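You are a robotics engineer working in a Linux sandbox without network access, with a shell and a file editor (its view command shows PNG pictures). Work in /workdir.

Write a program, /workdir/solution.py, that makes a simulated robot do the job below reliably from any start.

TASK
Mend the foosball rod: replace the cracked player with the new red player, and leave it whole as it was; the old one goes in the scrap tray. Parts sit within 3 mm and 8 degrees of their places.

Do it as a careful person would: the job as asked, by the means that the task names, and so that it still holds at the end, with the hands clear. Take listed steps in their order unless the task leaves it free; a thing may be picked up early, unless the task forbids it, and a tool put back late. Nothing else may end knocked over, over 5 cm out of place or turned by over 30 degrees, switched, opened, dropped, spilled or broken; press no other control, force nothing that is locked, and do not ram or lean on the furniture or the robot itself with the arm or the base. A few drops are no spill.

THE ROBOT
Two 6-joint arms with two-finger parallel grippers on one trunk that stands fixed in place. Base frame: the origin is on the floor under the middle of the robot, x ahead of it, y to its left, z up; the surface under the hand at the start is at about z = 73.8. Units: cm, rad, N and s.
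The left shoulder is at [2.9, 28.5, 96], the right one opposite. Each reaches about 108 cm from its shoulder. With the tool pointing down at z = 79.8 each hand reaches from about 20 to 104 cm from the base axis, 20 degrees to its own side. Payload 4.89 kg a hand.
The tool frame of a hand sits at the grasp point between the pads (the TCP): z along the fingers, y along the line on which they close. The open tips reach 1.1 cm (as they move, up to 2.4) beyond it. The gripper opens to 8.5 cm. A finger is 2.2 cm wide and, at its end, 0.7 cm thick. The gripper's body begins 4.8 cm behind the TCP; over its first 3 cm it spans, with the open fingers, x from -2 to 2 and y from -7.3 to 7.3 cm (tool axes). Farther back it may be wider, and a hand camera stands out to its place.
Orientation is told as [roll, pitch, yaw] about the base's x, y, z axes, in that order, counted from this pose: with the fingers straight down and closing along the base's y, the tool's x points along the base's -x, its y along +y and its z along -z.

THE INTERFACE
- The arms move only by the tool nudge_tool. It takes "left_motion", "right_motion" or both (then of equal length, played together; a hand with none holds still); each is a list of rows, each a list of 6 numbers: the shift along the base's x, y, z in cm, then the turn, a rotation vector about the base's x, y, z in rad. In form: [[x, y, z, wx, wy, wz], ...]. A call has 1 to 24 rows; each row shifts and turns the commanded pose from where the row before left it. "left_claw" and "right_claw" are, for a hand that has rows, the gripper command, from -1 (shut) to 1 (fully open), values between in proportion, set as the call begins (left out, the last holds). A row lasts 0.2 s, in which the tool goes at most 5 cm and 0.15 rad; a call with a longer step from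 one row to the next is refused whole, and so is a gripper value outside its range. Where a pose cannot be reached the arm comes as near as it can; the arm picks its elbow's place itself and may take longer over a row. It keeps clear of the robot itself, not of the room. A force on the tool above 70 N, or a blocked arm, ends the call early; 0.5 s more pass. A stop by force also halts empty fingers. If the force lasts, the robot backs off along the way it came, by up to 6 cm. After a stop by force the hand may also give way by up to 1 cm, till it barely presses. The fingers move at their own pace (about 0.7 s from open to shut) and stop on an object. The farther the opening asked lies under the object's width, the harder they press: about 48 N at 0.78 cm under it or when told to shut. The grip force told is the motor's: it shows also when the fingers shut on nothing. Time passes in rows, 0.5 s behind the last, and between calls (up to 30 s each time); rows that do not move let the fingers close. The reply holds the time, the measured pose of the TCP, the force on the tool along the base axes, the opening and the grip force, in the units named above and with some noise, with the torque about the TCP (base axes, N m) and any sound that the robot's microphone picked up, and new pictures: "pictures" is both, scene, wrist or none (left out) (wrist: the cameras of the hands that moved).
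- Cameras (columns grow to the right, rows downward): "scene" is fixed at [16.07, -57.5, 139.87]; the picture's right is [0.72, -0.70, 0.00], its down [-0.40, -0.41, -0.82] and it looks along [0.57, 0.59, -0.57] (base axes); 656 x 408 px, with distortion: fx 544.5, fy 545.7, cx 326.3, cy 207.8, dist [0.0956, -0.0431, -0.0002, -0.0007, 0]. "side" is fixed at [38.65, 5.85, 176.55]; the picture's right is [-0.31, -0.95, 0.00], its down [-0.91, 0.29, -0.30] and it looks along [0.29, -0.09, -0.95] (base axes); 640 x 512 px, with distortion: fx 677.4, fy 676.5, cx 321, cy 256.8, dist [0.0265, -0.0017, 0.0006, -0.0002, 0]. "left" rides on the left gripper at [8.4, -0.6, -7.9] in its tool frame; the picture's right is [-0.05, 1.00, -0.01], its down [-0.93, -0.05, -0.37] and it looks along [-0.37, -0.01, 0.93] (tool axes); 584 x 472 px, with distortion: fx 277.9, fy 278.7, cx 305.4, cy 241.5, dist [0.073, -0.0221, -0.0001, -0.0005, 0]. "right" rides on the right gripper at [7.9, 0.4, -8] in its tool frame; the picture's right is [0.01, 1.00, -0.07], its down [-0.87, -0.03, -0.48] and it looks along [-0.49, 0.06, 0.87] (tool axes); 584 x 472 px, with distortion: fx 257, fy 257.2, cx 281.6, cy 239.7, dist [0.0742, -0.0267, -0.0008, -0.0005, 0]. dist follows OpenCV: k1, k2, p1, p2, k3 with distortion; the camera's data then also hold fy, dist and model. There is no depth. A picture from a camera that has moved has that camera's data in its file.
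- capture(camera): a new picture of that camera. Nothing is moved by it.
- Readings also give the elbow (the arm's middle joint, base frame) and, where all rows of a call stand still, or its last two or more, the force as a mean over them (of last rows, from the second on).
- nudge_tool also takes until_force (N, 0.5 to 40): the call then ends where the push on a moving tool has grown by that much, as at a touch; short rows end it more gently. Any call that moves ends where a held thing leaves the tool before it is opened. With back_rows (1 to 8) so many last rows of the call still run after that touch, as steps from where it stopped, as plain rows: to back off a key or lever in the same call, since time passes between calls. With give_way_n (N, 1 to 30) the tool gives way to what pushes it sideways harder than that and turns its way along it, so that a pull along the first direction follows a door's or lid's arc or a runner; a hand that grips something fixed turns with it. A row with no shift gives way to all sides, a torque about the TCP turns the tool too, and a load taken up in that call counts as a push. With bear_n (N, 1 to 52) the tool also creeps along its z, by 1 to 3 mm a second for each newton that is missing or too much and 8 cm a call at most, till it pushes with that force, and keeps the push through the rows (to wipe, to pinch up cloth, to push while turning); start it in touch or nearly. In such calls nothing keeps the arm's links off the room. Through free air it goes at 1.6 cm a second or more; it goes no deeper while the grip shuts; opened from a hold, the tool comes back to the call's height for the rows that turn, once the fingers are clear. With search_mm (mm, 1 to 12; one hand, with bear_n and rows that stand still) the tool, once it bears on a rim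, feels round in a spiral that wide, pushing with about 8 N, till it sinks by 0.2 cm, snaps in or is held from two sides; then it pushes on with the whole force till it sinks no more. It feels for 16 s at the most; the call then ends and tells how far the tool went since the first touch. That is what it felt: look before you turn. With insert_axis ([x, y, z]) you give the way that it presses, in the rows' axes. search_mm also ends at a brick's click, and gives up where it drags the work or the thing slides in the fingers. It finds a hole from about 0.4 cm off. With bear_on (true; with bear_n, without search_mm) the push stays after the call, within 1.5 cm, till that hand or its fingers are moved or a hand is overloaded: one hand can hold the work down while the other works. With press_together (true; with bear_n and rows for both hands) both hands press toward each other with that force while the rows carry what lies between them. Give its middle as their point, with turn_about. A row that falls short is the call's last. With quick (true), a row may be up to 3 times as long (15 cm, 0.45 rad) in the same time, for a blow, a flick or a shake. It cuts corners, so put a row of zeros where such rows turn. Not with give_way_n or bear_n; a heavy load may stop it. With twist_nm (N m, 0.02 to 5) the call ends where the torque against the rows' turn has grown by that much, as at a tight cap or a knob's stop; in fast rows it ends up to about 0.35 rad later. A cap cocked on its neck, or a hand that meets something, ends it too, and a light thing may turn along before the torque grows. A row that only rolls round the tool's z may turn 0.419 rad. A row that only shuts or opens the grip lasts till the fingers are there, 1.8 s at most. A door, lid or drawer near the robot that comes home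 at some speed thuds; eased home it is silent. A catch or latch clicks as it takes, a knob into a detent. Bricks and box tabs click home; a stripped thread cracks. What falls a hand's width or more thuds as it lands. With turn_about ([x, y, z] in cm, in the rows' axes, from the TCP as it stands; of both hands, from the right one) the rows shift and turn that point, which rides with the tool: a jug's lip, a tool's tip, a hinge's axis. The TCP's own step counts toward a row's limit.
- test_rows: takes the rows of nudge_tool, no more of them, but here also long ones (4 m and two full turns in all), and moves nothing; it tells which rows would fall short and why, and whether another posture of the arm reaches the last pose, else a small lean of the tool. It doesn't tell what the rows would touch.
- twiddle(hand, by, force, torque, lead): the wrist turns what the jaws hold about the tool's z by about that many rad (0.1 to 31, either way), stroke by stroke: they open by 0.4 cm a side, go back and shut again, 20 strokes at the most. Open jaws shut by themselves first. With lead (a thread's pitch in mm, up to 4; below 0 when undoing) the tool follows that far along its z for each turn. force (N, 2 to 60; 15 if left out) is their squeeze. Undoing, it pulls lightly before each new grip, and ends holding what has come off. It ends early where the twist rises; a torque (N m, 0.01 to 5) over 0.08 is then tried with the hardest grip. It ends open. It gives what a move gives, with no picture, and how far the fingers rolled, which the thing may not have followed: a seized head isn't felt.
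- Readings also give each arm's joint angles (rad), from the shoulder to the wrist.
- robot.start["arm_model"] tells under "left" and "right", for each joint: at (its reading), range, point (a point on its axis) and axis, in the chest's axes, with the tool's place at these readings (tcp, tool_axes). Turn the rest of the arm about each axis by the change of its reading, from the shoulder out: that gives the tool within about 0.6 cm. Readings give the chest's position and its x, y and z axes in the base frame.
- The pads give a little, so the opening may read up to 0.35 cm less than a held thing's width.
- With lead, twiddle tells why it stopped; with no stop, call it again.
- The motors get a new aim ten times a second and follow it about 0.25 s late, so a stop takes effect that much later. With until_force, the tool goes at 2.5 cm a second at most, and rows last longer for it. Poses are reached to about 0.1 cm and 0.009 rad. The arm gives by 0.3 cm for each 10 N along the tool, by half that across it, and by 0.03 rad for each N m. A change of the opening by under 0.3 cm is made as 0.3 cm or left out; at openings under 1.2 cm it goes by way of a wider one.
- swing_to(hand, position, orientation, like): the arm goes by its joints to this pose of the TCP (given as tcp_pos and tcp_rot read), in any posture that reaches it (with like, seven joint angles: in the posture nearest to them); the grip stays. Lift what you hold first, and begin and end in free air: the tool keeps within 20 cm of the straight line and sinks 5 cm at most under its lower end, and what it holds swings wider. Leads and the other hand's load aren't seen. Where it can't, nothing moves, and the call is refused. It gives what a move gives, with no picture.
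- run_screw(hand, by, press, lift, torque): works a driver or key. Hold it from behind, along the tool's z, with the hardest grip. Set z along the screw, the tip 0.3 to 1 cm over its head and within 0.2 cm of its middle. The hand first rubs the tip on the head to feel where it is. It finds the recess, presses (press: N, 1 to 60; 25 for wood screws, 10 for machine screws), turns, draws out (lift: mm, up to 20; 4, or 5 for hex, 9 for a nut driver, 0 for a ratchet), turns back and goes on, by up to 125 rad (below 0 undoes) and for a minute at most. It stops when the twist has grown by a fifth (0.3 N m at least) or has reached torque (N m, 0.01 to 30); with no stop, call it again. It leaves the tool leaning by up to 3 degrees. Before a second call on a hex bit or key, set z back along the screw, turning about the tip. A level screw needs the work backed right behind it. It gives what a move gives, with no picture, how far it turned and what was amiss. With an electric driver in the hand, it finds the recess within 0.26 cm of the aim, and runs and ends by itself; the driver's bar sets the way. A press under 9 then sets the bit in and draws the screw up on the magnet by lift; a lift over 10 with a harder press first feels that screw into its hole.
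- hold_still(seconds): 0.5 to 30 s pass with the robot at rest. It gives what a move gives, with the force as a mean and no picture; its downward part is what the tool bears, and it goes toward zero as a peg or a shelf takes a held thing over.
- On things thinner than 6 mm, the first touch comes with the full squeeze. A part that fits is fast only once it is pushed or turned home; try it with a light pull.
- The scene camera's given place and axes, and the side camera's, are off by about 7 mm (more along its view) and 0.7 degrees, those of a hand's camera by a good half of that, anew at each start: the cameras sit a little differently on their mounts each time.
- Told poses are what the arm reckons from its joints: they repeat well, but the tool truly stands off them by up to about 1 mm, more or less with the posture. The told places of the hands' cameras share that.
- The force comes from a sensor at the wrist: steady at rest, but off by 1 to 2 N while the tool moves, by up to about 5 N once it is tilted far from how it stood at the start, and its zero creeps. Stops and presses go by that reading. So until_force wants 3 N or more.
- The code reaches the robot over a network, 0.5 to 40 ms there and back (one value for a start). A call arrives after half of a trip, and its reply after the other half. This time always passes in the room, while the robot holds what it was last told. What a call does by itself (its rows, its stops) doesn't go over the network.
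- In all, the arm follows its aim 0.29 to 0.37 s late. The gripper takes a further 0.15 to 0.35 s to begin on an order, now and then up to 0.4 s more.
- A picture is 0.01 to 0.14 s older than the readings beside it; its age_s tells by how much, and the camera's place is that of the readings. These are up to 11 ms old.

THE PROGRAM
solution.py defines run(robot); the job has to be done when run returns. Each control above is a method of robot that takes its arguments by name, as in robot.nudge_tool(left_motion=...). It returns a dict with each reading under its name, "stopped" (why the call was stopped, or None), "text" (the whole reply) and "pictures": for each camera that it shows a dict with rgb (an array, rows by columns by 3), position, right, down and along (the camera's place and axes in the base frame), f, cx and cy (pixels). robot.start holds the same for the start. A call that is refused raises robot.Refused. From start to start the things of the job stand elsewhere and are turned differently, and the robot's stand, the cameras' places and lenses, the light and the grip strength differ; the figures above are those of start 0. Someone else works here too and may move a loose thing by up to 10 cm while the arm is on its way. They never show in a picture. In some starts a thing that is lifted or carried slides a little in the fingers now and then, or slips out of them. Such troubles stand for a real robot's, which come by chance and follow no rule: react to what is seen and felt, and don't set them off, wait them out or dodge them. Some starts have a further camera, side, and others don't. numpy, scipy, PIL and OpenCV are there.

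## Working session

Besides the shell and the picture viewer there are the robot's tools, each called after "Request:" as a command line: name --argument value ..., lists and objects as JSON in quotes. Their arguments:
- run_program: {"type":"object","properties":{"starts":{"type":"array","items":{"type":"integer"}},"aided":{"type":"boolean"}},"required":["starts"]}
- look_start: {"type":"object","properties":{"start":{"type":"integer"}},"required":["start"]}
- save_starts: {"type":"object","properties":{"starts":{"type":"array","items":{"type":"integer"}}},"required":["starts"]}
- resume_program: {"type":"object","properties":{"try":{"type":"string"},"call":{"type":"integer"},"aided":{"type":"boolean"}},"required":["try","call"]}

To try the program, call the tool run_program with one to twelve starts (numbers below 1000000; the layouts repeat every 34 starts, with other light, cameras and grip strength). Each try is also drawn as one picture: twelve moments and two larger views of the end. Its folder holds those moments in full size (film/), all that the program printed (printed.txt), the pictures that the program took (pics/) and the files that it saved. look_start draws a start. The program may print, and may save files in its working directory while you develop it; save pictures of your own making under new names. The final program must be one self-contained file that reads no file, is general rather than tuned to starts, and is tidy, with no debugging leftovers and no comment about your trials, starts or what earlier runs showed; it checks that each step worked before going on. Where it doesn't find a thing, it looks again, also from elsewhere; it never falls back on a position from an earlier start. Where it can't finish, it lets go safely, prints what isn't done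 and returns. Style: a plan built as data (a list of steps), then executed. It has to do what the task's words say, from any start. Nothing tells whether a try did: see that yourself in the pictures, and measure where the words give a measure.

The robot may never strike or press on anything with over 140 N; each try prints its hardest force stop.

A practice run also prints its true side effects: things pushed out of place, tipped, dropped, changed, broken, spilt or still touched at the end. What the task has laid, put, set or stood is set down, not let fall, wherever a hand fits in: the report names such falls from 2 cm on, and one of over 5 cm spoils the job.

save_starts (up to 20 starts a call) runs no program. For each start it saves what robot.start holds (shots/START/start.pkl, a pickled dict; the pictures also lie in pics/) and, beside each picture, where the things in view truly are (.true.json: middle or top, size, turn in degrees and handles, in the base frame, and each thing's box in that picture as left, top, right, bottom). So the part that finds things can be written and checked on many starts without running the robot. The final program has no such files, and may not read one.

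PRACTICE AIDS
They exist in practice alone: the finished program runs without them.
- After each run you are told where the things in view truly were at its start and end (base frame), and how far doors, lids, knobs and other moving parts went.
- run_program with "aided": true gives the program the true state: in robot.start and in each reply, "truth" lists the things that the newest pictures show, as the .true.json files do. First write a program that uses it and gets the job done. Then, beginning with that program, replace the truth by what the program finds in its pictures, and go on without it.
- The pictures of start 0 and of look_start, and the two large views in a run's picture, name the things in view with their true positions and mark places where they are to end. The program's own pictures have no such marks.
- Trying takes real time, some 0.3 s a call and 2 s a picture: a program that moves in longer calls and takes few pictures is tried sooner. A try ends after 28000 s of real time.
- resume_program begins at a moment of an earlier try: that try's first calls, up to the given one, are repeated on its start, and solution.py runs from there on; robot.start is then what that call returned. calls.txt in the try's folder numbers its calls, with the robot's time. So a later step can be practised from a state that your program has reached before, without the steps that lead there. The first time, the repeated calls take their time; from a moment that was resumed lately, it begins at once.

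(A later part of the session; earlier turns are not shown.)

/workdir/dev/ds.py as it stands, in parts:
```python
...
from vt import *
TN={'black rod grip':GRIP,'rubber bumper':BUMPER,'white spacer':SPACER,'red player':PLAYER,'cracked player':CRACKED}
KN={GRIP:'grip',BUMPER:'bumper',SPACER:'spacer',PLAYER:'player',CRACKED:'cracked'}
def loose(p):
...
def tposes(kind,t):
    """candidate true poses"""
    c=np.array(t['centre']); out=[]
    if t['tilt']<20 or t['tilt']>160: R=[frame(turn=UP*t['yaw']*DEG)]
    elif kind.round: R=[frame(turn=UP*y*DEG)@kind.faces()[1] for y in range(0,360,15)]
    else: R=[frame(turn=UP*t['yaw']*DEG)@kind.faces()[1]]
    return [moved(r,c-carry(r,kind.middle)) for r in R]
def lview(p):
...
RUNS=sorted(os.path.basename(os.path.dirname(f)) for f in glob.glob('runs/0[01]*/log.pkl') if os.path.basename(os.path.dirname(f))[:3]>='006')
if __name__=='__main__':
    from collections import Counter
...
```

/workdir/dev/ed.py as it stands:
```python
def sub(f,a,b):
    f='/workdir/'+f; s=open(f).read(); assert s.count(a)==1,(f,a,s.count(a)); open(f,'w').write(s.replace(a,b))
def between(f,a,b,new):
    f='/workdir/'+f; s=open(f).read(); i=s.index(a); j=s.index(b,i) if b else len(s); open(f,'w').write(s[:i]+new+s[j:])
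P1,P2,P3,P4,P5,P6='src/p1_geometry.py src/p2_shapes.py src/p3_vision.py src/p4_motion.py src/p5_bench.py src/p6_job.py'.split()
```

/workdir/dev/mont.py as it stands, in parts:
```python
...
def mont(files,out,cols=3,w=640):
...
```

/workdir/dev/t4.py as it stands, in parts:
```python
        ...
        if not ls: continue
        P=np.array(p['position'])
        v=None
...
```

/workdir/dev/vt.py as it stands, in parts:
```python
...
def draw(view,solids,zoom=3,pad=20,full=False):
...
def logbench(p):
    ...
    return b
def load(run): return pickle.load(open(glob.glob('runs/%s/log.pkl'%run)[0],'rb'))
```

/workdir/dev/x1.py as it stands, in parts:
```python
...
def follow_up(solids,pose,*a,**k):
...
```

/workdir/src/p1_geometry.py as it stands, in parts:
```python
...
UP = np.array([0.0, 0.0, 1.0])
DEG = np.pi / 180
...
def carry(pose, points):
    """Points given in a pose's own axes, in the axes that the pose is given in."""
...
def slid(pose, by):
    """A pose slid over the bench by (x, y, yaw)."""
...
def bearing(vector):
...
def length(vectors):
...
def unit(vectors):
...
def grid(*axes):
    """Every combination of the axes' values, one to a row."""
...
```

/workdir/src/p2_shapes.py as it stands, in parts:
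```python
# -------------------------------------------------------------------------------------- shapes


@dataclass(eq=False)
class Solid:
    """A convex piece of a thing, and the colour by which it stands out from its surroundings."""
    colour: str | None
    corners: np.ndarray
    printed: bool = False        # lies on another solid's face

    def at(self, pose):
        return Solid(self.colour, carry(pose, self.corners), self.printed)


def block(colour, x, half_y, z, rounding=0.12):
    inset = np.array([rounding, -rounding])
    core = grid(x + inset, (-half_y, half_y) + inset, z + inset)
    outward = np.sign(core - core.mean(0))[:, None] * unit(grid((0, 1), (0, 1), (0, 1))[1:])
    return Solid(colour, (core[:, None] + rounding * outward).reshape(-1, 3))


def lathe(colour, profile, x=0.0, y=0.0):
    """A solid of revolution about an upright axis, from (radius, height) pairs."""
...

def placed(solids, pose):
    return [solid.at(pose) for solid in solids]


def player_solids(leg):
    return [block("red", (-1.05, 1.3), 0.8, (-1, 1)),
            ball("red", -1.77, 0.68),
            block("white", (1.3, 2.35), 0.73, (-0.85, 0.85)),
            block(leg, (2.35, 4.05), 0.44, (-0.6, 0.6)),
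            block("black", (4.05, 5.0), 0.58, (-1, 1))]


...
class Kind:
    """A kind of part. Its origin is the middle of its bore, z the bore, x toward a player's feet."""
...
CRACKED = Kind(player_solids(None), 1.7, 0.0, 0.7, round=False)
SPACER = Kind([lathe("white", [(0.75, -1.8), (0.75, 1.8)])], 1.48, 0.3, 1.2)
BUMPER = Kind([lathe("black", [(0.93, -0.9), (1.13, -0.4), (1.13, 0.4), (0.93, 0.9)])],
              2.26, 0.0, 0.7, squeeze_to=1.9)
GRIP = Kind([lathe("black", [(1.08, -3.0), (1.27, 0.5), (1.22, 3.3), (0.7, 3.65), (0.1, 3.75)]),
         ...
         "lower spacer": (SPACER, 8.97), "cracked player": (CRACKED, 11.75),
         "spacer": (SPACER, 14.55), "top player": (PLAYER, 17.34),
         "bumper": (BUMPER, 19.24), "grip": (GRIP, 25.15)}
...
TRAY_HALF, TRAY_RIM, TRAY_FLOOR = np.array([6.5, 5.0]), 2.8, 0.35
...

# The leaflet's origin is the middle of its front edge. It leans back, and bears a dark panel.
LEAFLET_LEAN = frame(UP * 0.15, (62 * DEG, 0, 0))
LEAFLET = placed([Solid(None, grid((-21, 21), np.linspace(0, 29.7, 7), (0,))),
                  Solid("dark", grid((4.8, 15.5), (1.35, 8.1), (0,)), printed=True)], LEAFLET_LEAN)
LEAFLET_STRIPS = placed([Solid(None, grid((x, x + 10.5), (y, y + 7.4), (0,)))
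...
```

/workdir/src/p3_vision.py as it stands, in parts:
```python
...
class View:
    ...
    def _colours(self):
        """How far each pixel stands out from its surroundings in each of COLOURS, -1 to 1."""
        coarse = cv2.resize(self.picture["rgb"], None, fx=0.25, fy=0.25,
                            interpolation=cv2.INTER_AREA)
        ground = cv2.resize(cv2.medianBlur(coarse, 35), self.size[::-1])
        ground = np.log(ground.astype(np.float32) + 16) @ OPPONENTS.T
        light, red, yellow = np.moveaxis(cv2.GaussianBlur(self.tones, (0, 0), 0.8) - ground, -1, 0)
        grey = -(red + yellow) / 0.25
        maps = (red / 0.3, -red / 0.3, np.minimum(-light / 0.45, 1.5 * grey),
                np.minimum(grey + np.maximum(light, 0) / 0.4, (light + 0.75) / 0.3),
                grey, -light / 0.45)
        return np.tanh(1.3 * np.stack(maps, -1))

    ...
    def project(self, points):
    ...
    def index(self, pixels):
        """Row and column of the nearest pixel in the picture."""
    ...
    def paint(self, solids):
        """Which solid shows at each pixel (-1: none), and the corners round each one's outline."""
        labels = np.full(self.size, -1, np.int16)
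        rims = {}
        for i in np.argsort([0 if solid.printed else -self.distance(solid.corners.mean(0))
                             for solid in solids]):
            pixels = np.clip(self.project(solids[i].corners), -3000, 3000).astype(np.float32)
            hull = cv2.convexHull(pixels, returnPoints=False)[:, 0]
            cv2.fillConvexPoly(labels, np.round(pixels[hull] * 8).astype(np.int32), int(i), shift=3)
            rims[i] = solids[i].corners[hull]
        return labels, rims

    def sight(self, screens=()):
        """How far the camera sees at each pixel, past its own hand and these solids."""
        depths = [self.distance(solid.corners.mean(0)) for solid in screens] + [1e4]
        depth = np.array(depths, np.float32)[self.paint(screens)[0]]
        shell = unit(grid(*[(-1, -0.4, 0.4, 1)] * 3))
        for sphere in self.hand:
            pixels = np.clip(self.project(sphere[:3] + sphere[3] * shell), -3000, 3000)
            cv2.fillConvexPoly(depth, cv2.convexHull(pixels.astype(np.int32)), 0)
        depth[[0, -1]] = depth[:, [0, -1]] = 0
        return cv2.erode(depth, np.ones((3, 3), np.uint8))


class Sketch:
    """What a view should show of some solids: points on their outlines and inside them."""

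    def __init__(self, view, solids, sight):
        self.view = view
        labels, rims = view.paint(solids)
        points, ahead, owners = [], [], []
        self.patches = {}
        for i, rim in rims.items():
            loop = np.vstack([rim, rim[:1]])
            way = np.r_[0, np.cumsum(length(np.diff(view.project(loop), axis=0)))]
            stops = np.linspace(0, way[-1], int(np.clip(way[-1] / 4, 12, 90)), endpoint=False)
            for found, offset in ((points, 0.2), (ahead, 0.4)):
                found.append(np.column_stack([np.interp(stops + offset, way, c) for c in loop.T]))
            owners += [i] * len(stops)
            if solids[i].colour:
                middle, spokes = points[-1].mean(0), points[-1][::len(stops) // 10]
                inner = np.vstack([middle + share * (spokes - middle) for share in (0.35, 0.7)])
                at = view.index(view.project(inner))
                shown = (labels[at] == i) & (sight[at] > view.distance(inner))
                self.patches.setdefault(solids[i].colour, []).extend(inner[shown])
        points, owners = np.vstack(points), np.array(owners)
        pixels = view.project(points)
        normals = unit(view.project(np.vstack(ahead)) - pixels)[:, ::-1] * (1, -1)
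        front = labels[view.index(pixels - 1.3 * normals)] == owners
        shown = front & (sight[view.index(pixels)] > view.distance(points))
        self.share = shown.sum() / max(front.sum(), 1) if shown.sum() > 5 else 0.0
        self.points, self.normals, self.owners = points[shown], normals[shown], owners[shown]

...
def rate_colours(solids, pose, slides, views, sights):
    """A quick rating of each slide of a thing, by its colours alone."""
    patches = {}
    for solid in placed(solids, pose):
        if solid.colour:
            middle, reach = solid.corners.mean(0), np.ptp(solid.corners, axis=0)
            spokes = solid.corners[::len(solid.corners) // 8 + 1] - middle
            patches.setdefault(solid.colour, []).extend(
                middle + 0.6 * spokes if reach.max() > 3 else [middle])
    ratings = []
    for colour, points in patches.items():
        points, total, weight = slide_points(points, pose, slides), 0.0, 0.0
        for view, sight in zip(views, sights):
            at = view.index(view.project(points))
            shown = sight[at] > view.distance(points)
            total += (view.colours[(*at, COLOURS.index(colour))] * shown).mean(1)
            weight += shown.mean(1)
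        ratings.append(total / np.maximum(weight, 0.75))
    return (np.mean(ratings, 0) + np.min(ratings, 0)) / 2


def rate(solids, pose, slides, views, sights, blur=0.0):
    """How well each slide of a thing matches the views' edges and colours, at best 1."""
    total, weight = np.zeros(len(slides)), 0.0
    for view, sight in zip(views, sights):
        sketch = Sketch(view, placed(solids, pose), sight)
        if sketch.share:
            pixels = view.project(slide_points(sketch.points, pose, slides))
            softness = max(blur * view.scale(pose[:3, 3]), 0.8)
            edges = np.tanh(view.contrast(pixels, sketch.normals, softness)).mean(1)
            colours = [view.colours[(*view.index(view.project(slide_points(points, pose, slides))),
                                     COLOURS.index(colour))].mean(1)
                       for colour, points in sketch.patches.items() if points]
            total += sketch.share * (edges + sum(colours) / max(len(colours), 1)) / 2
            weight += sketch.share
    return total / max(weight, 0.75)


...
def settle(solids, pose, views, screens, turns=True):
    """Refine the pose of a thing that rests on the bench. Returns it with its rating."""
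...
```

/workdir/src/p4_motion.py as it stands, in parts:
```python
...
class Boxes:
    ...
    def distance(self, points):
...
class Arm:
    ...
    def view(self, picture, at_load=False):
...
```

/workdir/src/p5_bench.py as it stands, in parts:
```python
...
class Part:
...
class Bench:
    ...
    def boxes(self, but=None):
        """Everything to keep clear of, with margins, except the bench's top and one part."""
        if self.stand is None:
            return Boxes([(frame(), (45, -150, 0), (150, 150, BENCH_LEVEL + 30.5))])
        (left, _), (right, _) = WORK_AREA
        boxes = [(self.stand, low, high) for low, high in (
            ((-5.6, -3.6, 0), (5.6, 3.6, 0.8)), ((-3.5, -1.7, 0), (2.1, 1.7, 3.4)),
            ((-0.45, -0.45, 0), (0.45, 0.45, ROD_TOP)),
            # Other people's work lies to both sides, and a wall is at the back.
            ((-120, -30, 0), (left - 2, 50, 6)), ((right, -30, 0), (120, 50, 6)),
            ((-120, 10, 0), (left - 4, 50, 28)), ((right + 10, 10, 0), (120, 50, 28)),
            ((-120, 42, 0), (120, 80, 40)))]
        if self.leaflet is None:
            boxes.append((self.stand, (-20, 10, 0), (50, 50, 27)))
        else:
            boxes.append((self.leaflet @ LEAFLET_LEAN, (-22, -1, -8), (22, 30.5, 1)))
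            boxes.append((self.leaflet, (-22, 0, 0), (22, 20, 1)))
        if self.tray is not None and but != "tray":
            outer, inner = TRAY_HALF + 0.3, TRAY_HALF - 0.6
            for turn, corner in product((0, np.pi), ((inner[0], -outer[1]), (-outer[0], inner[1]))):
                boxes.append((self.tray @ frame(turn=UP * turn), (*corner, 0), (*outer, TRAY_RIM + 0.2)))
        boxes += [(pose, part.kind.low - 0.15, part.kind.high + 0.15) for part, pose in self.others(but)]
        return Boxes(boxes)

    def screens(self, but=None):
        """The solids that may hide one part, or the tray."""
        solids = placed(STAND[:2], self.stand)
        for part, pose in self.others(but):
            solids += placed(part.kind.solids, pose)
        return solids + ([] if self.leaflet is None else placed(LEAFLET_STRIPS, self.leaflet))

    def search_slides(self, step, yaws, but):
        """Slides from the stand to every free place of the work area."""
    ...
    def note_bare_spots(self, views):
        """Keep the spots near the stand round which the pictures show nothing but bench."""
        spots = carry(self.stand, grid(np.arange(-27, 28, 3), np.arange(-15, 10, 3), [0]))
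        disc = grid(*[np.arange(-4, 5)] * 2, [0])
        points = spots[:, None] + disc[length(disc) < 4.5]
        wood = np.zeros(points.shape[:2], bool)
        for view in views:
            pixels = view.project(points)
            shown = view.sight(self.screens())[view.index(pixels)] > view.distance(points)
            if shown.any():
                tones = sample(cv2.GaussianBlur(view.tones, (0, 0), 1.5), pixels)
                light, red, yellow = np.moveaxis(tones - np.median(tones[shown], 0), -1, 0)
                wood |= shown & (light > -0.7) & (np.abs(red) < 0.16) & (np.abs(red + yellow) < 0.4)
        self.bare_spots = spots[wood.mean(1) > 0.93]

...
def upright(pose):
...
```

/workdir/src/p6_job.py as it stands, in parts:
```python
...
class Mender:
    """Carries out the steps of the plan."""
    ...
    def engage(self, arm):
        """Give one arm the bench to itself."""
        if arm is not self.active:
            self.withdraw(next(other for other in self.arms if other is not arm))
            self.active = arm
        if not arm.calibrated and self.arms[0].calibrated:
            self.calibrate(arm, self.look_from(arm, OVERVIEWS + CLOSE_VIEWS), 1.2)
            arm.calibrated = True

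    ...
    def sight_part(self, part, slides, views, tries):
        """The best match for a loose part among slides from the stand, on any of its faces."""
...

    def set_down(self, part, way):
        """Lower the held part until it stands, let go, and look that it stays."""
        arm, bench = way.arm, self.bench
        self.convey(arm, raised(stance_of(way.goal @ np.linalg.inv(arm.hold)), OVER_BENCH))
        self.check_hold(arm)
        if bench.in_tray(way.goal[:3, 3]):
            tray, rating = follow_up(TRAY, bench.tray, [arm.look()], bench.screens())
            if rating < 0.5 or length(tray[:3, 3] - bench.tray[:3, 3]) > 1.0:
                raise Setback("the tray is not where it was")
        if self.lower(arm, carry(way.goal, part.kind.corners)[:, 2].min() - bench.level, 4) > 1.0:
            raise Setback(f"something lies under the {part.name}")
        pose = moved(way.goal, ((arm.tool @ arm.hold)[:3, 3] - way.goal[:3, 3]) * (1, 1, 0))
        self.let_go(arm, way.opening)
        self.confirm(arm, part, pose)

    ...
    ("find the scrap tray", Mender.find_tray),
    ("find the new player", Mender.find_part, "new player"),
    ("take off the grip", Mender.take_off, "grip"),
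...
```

View /workdir/v/a.png

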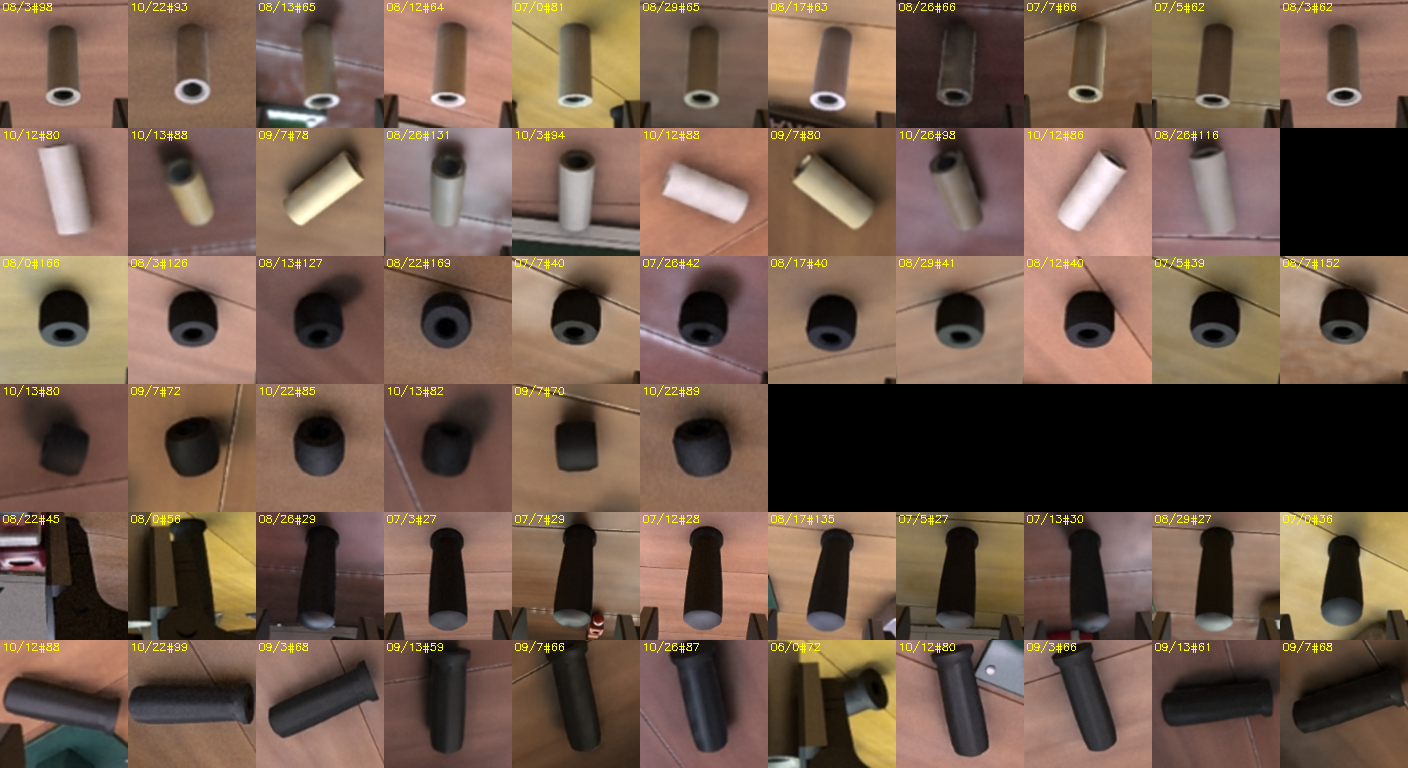

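```bash
cd /workdir && cat > dev/mk.py <<'E'
# build compact case files: near cases and overview cases
from ds import *
import random
random.seed(2)
near=[];over=[]
for r in RUNS:
    L=load(r); known={}
    def true_pose(k,t):
        key=(KN[k],tuple(np.round(t['centre'],1)),t['tilt'],t['yaw'])
        if key not in known:
            P=tposes(k,t)
            if len(P)>1:
                ps=[p for p in L if any(kk is k and length(np.subtract(tt['centre'],t['centre']))<.15 for kk,tt in loose(p))]
                ps.sort(key=lambda p:length(np.subtract(p['position'],t['centre'])))
                vs=[lview(p) for p in ps[:4]]; S=[v.sight() for v in vs]
                P=[slid(q,(0,0,d*DEG)) for q in P for d in(-5,0,5)]
                P=[max(P,key=lambda q:rate(k.solids,q,np.zeros((1,3)),vs,S)[0])]
            known[key]=P[0]
        return known[key]
    for i,p in enumerate(L):
        w=p['who'].split('<')[0]
        if w in('','look_at','confirm','grasp','set_down') and not p['load']:
            for k,t in loose(p):
                c=np.array(t['centre'])-p['position']
                if length(c)<34 and unit(c)@np.array(p['along'])>0.95:
                    near.append(dict(run=r,p=p,kind=KN[k],pose=true_pose(k,t),all=[(KN[a],b) for a,b in loose(p)]))
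        if w=='look_from' and p['tray'] is not None and L[i-1]['who'].split('<')[0]!='look_from':
            ps=[]
            for q in L[i:i+4]:
                if q['who'].split('<')[0]!='look_from': break
                ps.append(q)
            if len(ps)>=2:
                th={}
                for q in ps:
                    for k,t in loose(q): th[(KN[k],tuple(np.round(t['centre'])))]=(KN[k],true_pose(k,t))
                over.append(dict(run=r,ps=ps,things=list(th.values()),first=L[:6]))
from collections import Counter
random.shuffle(near); C=Counter(); keep=[]
for c in near:
    key=(c['kind'],upright(c['pose']),c['run'][4:]); C[key]+=1
    if C[key]<=(3 if key[1] else 5): keep.append(c)
print(Counter((c['kind'],upright(c['pose'])) for c in keep)); print(len(over),[(o['run'][1:3]+o['run'][9:],len(o['ps']),len(o['things'])) for o in over])
pickle.dump(keep,open('v/near.pkl','wb')); pickle.dump(over,open('v/over.pkl','wb'))
E
export OMP_NUM_THREADS=1 OPENBLAS_NUM_THREADS=1; time python3 dev/mk.py | sed 's/np.//g'
```

```text
Counter({('player', True_): 30, ('grip', False_): 26, ('bumper', True_): 25, ('spacer', True_): 24, ('grip', True_): 21, ('cracked', True_): 19, ('spacer', False_): 10, ('cracked', False_): 9, ('player', False_): 7, ('bumper', False_): 6})
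76 [('060', 2, 2), ('060', 2, 6), ('070', 2, 2), ('070', 2, 6), ('070', 2, 6), ('070', 2, 6), ('070', 2, 6), ('070', 2, 6), ('0712', 2, 2), ('0713', 2, 5), ('0722', 2, 4), ('0722', 2, 5), ('0726', 2, 5), ('0726', 2, 6), ('0726', 2, 6), ('0726', 2, 6), ('0726', 2, 6), ('0726', 2, 6), ('0726', 2, 6), ('0726', 2, 6), ('0726', 2, 6), ('073', 2, 5), ('075', 2, 5), ('077', 2, 5), ('080', 2, 3), ('080', 2, 3), ('080', 2, 3), ('080', 2, 3), ('080', 2, 3), ('0812', 4, 6), ('0812', 2, 6), ('0812', 2, 6), ('0812', 2, 6), ('0812', 2, 6), ('0812', 2, 6), ('0812', 2, 6), ('0812', 2, 6), ('0812', 2, 6), ('0813', 2, 3), ('0813', 2, 3), ('0813', 2, 3), ('0813', 2, 3), ('0813', 2, 3), ('0817', 2, 1), ('0822', 2, 3), ('0822', 2, 3), ('0822', 2, 3), ('0822', 2, 3), ('0822', 2, 3), ('0826', 2, 5), ('0826', 4, 5), ('0826', 2, 0), ('0829', 2, 3), ('0829', 2, 3), ('0829', 2, 3), ('0829', 2, 3), ('0829', 2, 3), ('083', 2, 3), ('083', 2, 3), ('083', 2, 3), ('083', 2, 3), ('083', 2, 3), ('0831', 2, 1), ('087', 2, 1), ('087', 2, 6), ('087', 2, 1), ('0912', 4, 2), ('0913', 4, 2), ('0926', 4, 2), ('093', 4, 2), ('097', 4, 6), ('1012', 4, 5), ('1013', 4, 6), ('1022', 4, 6), ('1026', 4, 6), ('103', 4, 6)]
real	0m11.237s
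user	0m9.114s
sys	0m2.083s
```

```bash
cd /workdir && cat > dev/ev.py <<'E'
from ds import *
from multiprocessing import Pool
KK={v:k for k,v in KN.items()}
NAME={'grip':'grip','bumper':'bumper','spacer':'spacer','player':'new player','cracked':'cracked player'}
def mender(p,things):
    m=Mender.__new__(Mender); b=m.bench=logbench(p)
    for n in('grip','bumper','spacer','new player','top player','cracked player'):
        if not b.parts[n].on_rod: b.parts[n].pose=None
    for i,(k,pose) in enumerate(things): b.parts['x%d'%i]=Part('x',KK[k],0,False,pose)
    return m
def things_of(c):
    out=[]
    for k,t in c['all']:
        P=tposes(KK[k],t)
        if length(carry(c['pose'],KK[c['kind']].middle)-t['centre'])<.3: continue
        out+=[(k,q) for q in P[:12:3]]
    return out
def perr(kind,a,b):
    if a is None: return 99,99
    d=length((carry(a,kind.middle)-carry(b,kind.middle))[:2])
    if upright(a)!=upright(b): return d,-1
    if kind.round and upright(a): return d,0
    ax=2 if kind.round else 0; per=180 if kind.round and not kind.press_fit else 360
    return d,abs(((bearing(a[:3,ax])-bearing(b[:3,ax]))/DEG+per/2)%per-per/2)
def crop(v,kind,pose,text):
    im=cv2.resize(draw(v,placed(kind.solids,pose),3,14),(140,140),interpolation=cv2.INTER_AREA); cv2.putText(im,text,(2,10),0,.35,(0,255,255)); return im
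def near_case(c):
    p=c['p']; kind=KK[c['kind']]; v=lview(p); th=things_of(c); m=mender(p,th); b=m.bench; part=Part('t',kind,0,False)
    fu,r0=follow_up(kind.solids,slid(c['pose'],(.1,-.1,0)),[v],b.screens(),turns=not(kind.round and upright(c['pose'])))
    sl=b.search_slides(0.6,np.arange(0,360,20)*DEG,part); ap=length(sl[:,:2]+b.stand[:2,3]-c['pose'][:2,3])
    pose,r1=m.sight_part(part,sl[ap<7],[v],3)
    m=mender(p,th+[(c['kind'],c['pose'])]); b=m.bench
    sl=b.search_slides(0.6,np.arange(0,360,20)*DEG,part); ap=length(sl[:,:2]+b.stand[:2,3]-c['pose'][:2,3])
    fp,r2=m.sight_part(part,sl[ap<18],[v],5)
    tag=c['run'][1:3]+'/'+c['run'][9:]+'#%d'%p['n']
    return dict(key=(c['kind'],'up' if upright(c['pose']) else 'side'),r0=r0,e0=perr(kind,fu,c['pose']),r1=r1,e1=perr(kind,pose,c['pose']),r2=r2,tag=tag,
      i0=crop(v,kind,fu,tag+' %.2f'%r0),i1=crop(v,kind,c['pose'] if pose is None else pose,tag+' %.2f/%.2f'%(r1,r0)),i2=None if fp is None else crop(v,kind,fp,c['kind']+' %.2f'%r2))
def over_case(a):
    o,i=a; ps=o['ps']; k,tp=o['things'][i]; kind=KK[k]; vs=[lview(p) for p in ps[:NV]]; part=Part('t',kind,0,False)
    m=mender(ps[0],o['things'][:i]+o['things'][i+1:]); b=m.bench
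    fu,r0=settle(kind.solids,tp,vs,b.screens())
    pose,r1=m.sight_part(part,b.search_slides(0.6,np.arange(0,360,20)*DEG,part),vs,8)
    m=mender(ps[0],o['things']); b=m.bench
    fp,r2=m.sight_part(part,b.search_slides(0.6,np.arange(0,360,20)*DEG,part),vs,8)
    tag=o['run'][1:3]+'/'+o['run'][9:]+'#%d'%ps[0]['n']
    def bv(q): return max(vs,key=lambda v:Sketch(v,placed(kind.solids,q),v.sight(b.screens()[:2])).share-.002*v.distance(q[:3,3]))
    pose_=tp if pose is None else pose
    return dict(key=(k,'up' if upright(tp) else 'side'),r0=r0,e0=perr(kind,fu,tp),r1=r1,e1=perr(kind,pose,tp),r2=r2,tag=tag,
      i0=crop(bv(fu),kind,fu,tag+' %.2f'%r0),i1=crop(bv(pose_),kind,pose_,tag+' %.2f/%.2f'%(r1,r0)),i2=None if fp is None else crop(bv(fp),kind,fp,k+' %.2f'%r2))
if __name__=='__main__':
    mode=sys.argv[1]; kinds=sys.argv[2].split(',') if len(sys.argv)>2 and sys.argv[2]!='all' else list(KK); NV=int(sys.argv[3]) if len(sys.argv)>3 else 2
    cv2.setNumThreads(0)
    if mode=='near': f=near_case; cs=[c for c in pickle.load(open('v/near.pkl','rb')) if c['kind'] in kinds]
    else:
        f=over_case; cs=[]; seen=set()
        for o in sorted(pickle.load(open('v/over.pkl','rb')),key=lambda o:-len(o['ps'])):
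            for i,(k,q) in enumerate(o['things']):
                key=(o['run'][4:],k,tuple(q[:2,3].round()))
                if k in kinds and key not in seen: seen.add(key); cs.append((o,i))
    with Pool(2) as P: R=P.map(f,cs,1)
    bad=lambda e:e[0]>(.5 if mode=='near' else 1.5) or (mode=='near' and (e[1]<0 or e[1]>12))
    for key in sorted({r['key'] for r in R}):
        S=[r for r in R if r['key']==key]; q=lambda n:np.sort([r[n] for r in S])
        print('%-8s%-5s%3d'%(*key,len(S)),'true',q('r0')[:4],'med %.2f'%np.median(q('r0')),'off',sum(bad(r['e0']) for r in S),'wrong',sum(bad(r['e1']) for r in S),'false med %.2f'%np.median(q('r2')),q('r2')[-4:])
    pad=lambda l:l[:10]+[np.zeros((140,140,3),np.uint8)]*(10-len(l[:10]))
    W=[r for r in R if bad(r['e1'])]
    mont(pad([r['i0'] for r in sorted(R,key=lambda r:r['r0'])])+pad([r['i0'] for r in W])+pad([r['i1'] for r in W])+pad([r['i2'] for r in sorted(R,key=lambda r:-r['r2'])]),'v/a.png',10,140)
E
export OMP_NUM_THREADS=1 OPENBLAS_NUM_THREADS=1; time python3 dev/ev.py near; cp v/a.png v/b.png; time python3 dev/ev.py over
```

```text
bumper  side   6 true [0.93 0.97 0.97 0.98] med 0.97 off 0 wrong 0 false med 0.81 [0.79 0.82 0.83 0.84]
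bumper  up    25 true [0.72 0.74 0.75 0.79] med 0.97 off 0 wrong 5 false med 0.78 [0.98 0.98 0.99 1.  ]
cracked side   9 true [0.67 0.7  0.74 0.76] med 0.78 off 0 wrong 1 false med 0.48 [0.51 0.52 0.68 0.69]
cracked up    19 true [0.39 0.41 0.49 0.52] med 0.62 off 5 wrong 14 false med 0.51 [0.57 0.57 0.58 0.68]
grip    side  26 true [0.56 0.58 0.64 0.65] med 0.83 off 0 wrong 5 false med 0.70 [0.8  0.83 0.84 0.85]
grip    up    21 true [-0.05  0.3   0.37  0.38] med 0.73 off 3 wrong 4 false med 0.69 [0.74 0.75 0.79 0.82]
player  side   7 true [0.82 0.87 0.89 0.9 ] med 0.90 off 0 wrong 0 false med 0.74 [0.74 0.76 0.78 0.85]
player  up    30 true [0.45 0.45 0.47 0.52] med 0.76 off 0 wrong 6 false med 0.46 [0.73 0.76 0.77 0.83]
spacer  side  10 true [0.52 0.61 0.75 0.78] med 0.87 off 3 wrong 3 false med 0.69 [0.72 0.74 0.75 0.78]
spacer  up    24 true [0.25 0.25 0.25 0.33] med 0.41 off 7 wrong 10 false med 0.70 [0.82 0.83 0.84 0.87]
bumper  side   3 true [0.96 0.97 0.98] med 0.97 off 0 wrong 0 false med 0.78 [0.77 0.78 0.98]
bumper  up    13 true [0.88 0.92 0.94 0.95] med 0.97 off 0 wrong 0 false med 0.79 [0.81 0.88 0.98 0.98]
cracked side   4 true [0.7  0.72 0.73 0.75] med 0.73 off 0 wrong 2 false med 0.72 [0.51 0.71 0.73 0.76]
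cracked up    13 true [0.33 0.6  0.61 0.64] med 0.73 off 0 wrong 6 false med 0.70 [0.73 0.81 0.84 0.87]
grip    side  11 true [0.65 0.67 0.79 0.81] med 0.83 off 0 wrong 1 false med 0.77 [0.77 0.77 0.8  0.88]
grip    up     9 true [0.32 0.69 0.73 0.75] med 0.80 off 0 wrong 4 false med 0.77 [0.77 0.81 0.84 0.89]
player  side   5 true [0.62 0.81 0.84 0.87] med 0.84 off 0 wrong 1 false med 0.86 [0.75 0.86 0.87 0.89]
player  up    20 true [0.   0.16 0.38 0.47] med 0.79 off 0 wrong 6 false med 0.71 [0.88 0.88 0.89 0.9 ]
spacer  side   6 true [0.72 0.79 0.8  0.88] med 0.84 off 0 wrong 3 false med 0.82 [0.82 0.82 0.83 0.87]
spacer  up     9 true [0.02 0.4  0.58 0.6 ] med 0.63 off 0 wrong 9 false med 0.81 [0.82 0.83 0.84 0.86]
real	1m20.923s
user	2m35.506s
sys	0m3.625s

real	2m49.949s
user	5m19.771s
sys	0m9.350s
```

```bash
cd /workdir && python3 -c "
import cv2,numpy as np
cv2.imwrite('v/c.png',np.vstack([cv2.imread('v/b.png'),cv2.imread('v/a.png')]))"
```

```text
(no output)
```

View /workdir/v/c.png

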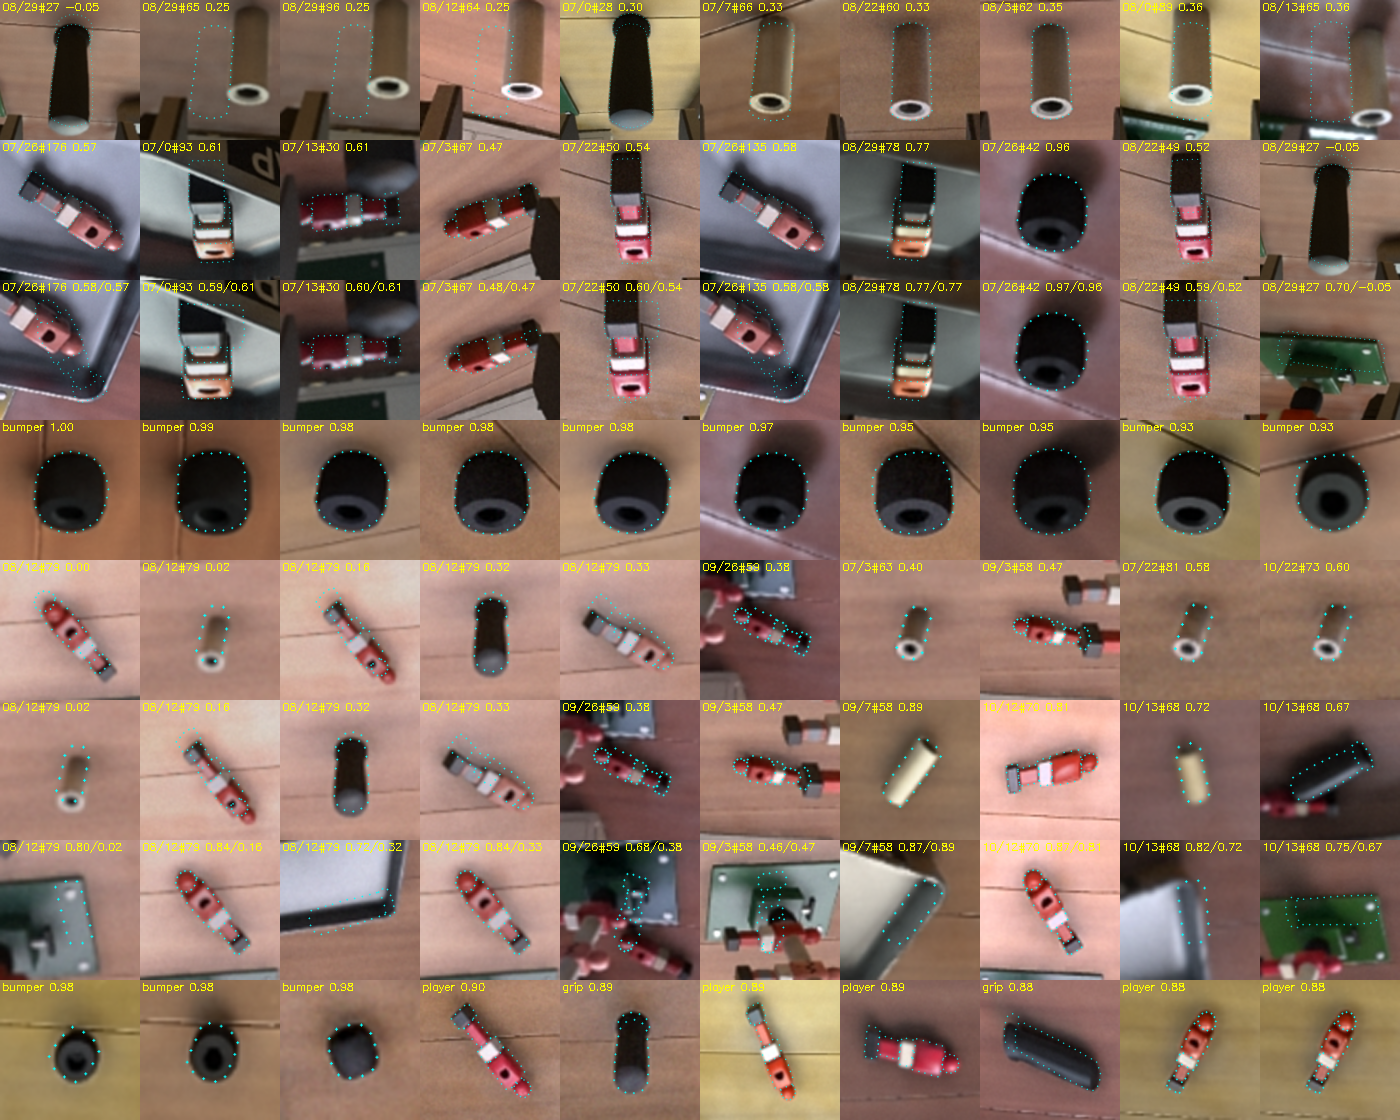

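```bash
cd /workdir && cat > /tmp/e.py <<'E'
exec(open('dev/ed.py').read())
between(P2,'    printed: bool = False','def block','''    facing: np.ndarray | None = None     # only for a mark on a face: the way that the face looks

    def at(self, pose):
        facing = None if self.facing is None else pose[:3, :3] @ self.facing
        return Solid(self.colour, carry(pose, self.corners), facing)


''')
sub(P2,'''def placed(''','''def ends(colour, radius, height):
    """Round marks on the faces that lie so far over and under the origin."""
    return [replace(lathe(colour, [(radius, side * height)]), facing=side * UP) for side in (1, -1)]


def placed(''')
sub(P2,'''block("black", (4.05, 5.0), 0.58, (-1, 1))]''','''block("black", (4.05, 5.0), 0.58, (-1, 1)),
            *ends("dark", BORE, 1.0)]''')
sub(P2,'''# -------------------------------------------------------------------------------------- shapes
''','''# -------------------------------------------------------------------------------------- shapes

BORE = 0.45      # radius
''')
sub(P2,'''Kind([lathe("white", [(0.75, -1.8), (0.75, 1.8)])], 1.48''','''Kind([lathe("white", [(0.75, -1.8), (0.75, 1.8)]), *ends("white", 0.75, 1.8),
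               *ends("dark", BORE, 1.8)], 1.48''')
sub(P2,'''(0.93, 0.9)])],
              2.26''','''(0.93, 0.9)]),
               *ends(None, 0.93, 0.9), *ends(None, BORE, 0.9)], 2.26''')
sub(P2,'printed=True','UP')
sub(P2,'''
# The leaflet's origin''','''TRAY_WALLS = [Solid(None, side * grid(x, y, (TRAY_FLOOR, TRAY_RIM))) for side in ((1, 1, 1), (-1, -1, 1))
              for x, y in (((5.9, 6.5), (-5, 5)), ((-6.5, 6.5), (4.4, 5)))]

# The leaflet's origin''')
between(P3,'        grey = -(red','        return np.tanh(1.3','''        grey, dark = -(red + yellow) / 0.25, -light / 0.45
        pale = np.maximum(grey, -red / 0.15) + np.maximum(light, 0) / 0.3
        maps = (red / 0.3, -red / 0.3, np.minimum(dark, (0.2 - red) / 0.1),
                np.minimum(pale, (light + 0.5) / 0.3), grey, dark)
''')
between(P3,'        for i in np.argsort([0 if solid.printed','            pixels = np.clip(self.project(solids[i]','''        rays = [solid.corners.mean(0) - self.pose[:3, 3] for solid in solids]
        bodies = [i for i, solid in enumerate(solids) if solid.facing is None]
        marks = [i for i, solid in enumerate(solids)
                 if solid.facing is not None and unit(rays[i]) @ solid.facing < -0.25]
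        for i in sorted(bodies, key=lambda i: -length(rays[i])) + marks:
''')
between(P3,'    def sight(self','class Sketch','''    def sight(self, screens=()):
        """The pixels that show neither the camera's own hand nor one of these solids."""
        clear = (self.paint(screens)[0] < 0).astype(np.uint8)
        shell = unit(grid(*[(-1, -0.4, 0.4, 1)] * 3))
        for sphere in self.hand:
            pixels = np.clip(self.project(sphere[:3] + sphere[3] * shell), -3000, 3000)
            cv2.fillConvexPoly(clear, cv2.convexHull(pixels.astype(np.int32)), 0)
        clear[[0, -1]] = clear[:, [0, -1]] = 0
        return cv2.erode(clear, np.ones((5, 5), np.uint8)).astype(bool)


''')
between(P3,'            if solids[i].colour:','        points, owners = np.vstack','''            if solids[i].colour:
                inner = colour_points(solids[i], points[-1])
                at = view.index(view.project(inner))
                shown = (labels[at] == i) & sight[at]
                self.patches.setdefault(solids[i].colour, []).extend(inner[shown])
''')
sub(P3,'front & (sight[view.index(pixels)] > view.distance(points))','front & sight[view.index(pixels)]')
sub(P3,'''class Sketch:''','''def colour_points(solid, outline):
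    """Where a solid shows its colour. White does so only on top: its sides mirror the bench."""
    if solid.colour == "white":
        heights = solid.corners[:, 2]
        outline = solid.corners[heights > heights.max() - 0.3]
    middle, spokes = outline.mean(0), outline[::len(outline) // 10 or 1]
    return np.vstack([middle + share * (spokes - middle) for share in (0.4, 0.8)])


class Sketch:''')
sub(P3,'shown = sight[at] > view.distance(points)','shown = sight[at]')
sub(P3,'sketch.share * (edges + sum(colours) / max(len(colours), 1)) / 2','sketch.share * edges * (1 + sum(colours) / max(len(colours), 1)) / 2')
sub(P5,'view.sight(self.screens())[view.index(pixels)] > view.distance(points)','view.sight(self.screens())[view.index(pixels)]')
sub(P5,'''        return solids + ([] if self.leaflet''','''        if self.tray is not None and but != "tray":
            solids += placed(TRAY_WALLS, self.tray)
        return solids + ([] if self.leaflet''')
sub('dev/ev.py',"if k in kinds and key not in seen:","if k in kinds and key not in seen and not np.allclose(o['ps'][0]['mount'],np.eye(4)):")
E
python3 /tmp/e.py; grep -n "screens()" src/*.py | cut -c1-150
```

```text
src/p5_bench.py:91:            shown = view.sight(self.screens())[view.index(pixels)]
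src/p6_job.py:143:                                 bench.screens(), step=1.5)
src/p6_job.py:155:            bench.leaflet = follow_up(LEAFLET, bench.leaflet, views[:2], bench.screens()[:-len(LEAFLET_STRIPS)])[0]
src/p6_job.py:169:            tray = locate(TRAY, [bench.stand], slides, views[:4], bench.screens(), step=1.2)[0]
src/p6_job.py:170:            tray, rating = settle(TRAY, tray, views[:4], bench.screens())
src/p6_job.py:310:            tray, rating = follow_up(TRAY, bench.tray, [arm.look()], bench.screens())
```

```bash
cd /workdir && sed -i -e '169,170s/bench.screens()/bench.screens("tray")/' -e '310s/bench.screens()/bench.screens("tray")/' src/p6_job.py && cat > dev/ev.sh <<'E'
export OMP_NUM_THREADS=1 OPENBLAS_NUM_THREADS=1; python3 dev/ev.py near $1; cp v/a.png v/b.png; echo; python3 dev/ev.py over $1 $2; python3 -c "
import cv2,numpy as np
cv2.imwrite('v/c.png',np.vstack([cv2.imread('v/b.png'),cv2.imread('v/a.png')]))"
E
bash dev/ev.sh all
```

```text
bumper  side   6 true [0.85 0.88 0.9  0.91] med 0.90 off 0 wrong 5 false med 0.19 [0.18 0.2  0.27 0.31]
bumper  up    25 true [0.83 0.86 0.87 0.89] med 0.97 off 0 wrong 3 false med 0.19 [0.44 0.46 0.48 0.48]
cracked side   9 true [0.66 0.69 0.71 0.71] med 0.72 off 0 wrong 0 false med 0.17 [0.17 0.18 0.2  0.24]
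cracked up    19 true [0.   0.17 0.42 0.49] med 0.70 off 3 wrong 4 false med 0.13 [0.24 0.26 0.26 0.29]
grip    side  26 true [0.48 0.51 0.52 0.63] med 0.76 off 1 wrong 3 false med 0.22 [0.34 0.41 0.42 0.42]
grip    up    21 true [0.28 0.37 0.47 0.49] med 0.83 off 5 wrong 5 false med 0.15 [0.27 0.3  0.42 0.43]
player  side   7 true [0.86 0.86 0.86 0.87] med 0.87 off 0 wrong 0 false med 0.21 [0.21 0.23 0.23 0.25]
player  up    30 true [0.48 0.49 0.55 0.68] med 0.82 off 0 wrong 2 false med 0.14 [0.24 0.24 0.24 0.31]
spacer  side  10 true [0.65 0.7  0.74 0.8 ] med 0.84 off 0 wrong 0 false med 0.16 [0.25 0.27 0.3  0.3 ]
spacer  up    24 true [0.6  0.63 0.64 0.71] med 0.78 off 0 wrong 0 false med 0.15 [0.38 0.38 0.4  0.4 ]

bumper  side   3 true [0.87 0.92 0.95] med 0.92 off 0 wrong 0 false med 0.46 [0.16 0.46 0.49]
bumper  up    13 true [0.84 0.9  0.91 0.92] med 0.94 off 0 wrong 0 false med 0.32 [0.45 0.45 0.47 0.59]
cracked side   4 true [0.59 0.63 0.65 0.72] med 0.64 off 0 wrong 0 false med 0.17 [0.08 0.12 0.21 0.22]
cracked up    12 true [0.42 0.53 0.58 0.64] med 0.65 off 0 wrong 0 false med 0.20 [0.22 0.23 0.27 0.31]
grip    side  11 true [0.58 0.75 0.75 0.79] med 0.83 off 0 wrong 0 false med 0.52 [0.54 0.57 0.58 0.63]
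grip    up     9 true [0.81 0.83 0.83 0.84] med 0.85 off 0 wrong 0 false med 0.41 [0.46 0.46 0.48 0.54]
player  side   5 true [0.63 0.75 0.79 0.8 ] med 0.79 off 0 wrong 0 false med 0.21 [0.16 0.21 0.22 0.22]
player  up    20 true [0.49 0.63 0.65 0.71] med 0.80 off 0 wrong 0 false med 0.18 [0.25 0.27 0.28 0.3 ]
spacer  side   6 true [0.71 0.79 0.82 0.83] med 0.83 off 0 wrong 0 false med 0.36 [0.32 0.4  0.42 0.52]
spacer  up     9 true [0.35 0.67 0.69 0.69] med 0.70 off 0 wrong 2 false med 0.27 [0.27 0.35 0.43 0.44]
```

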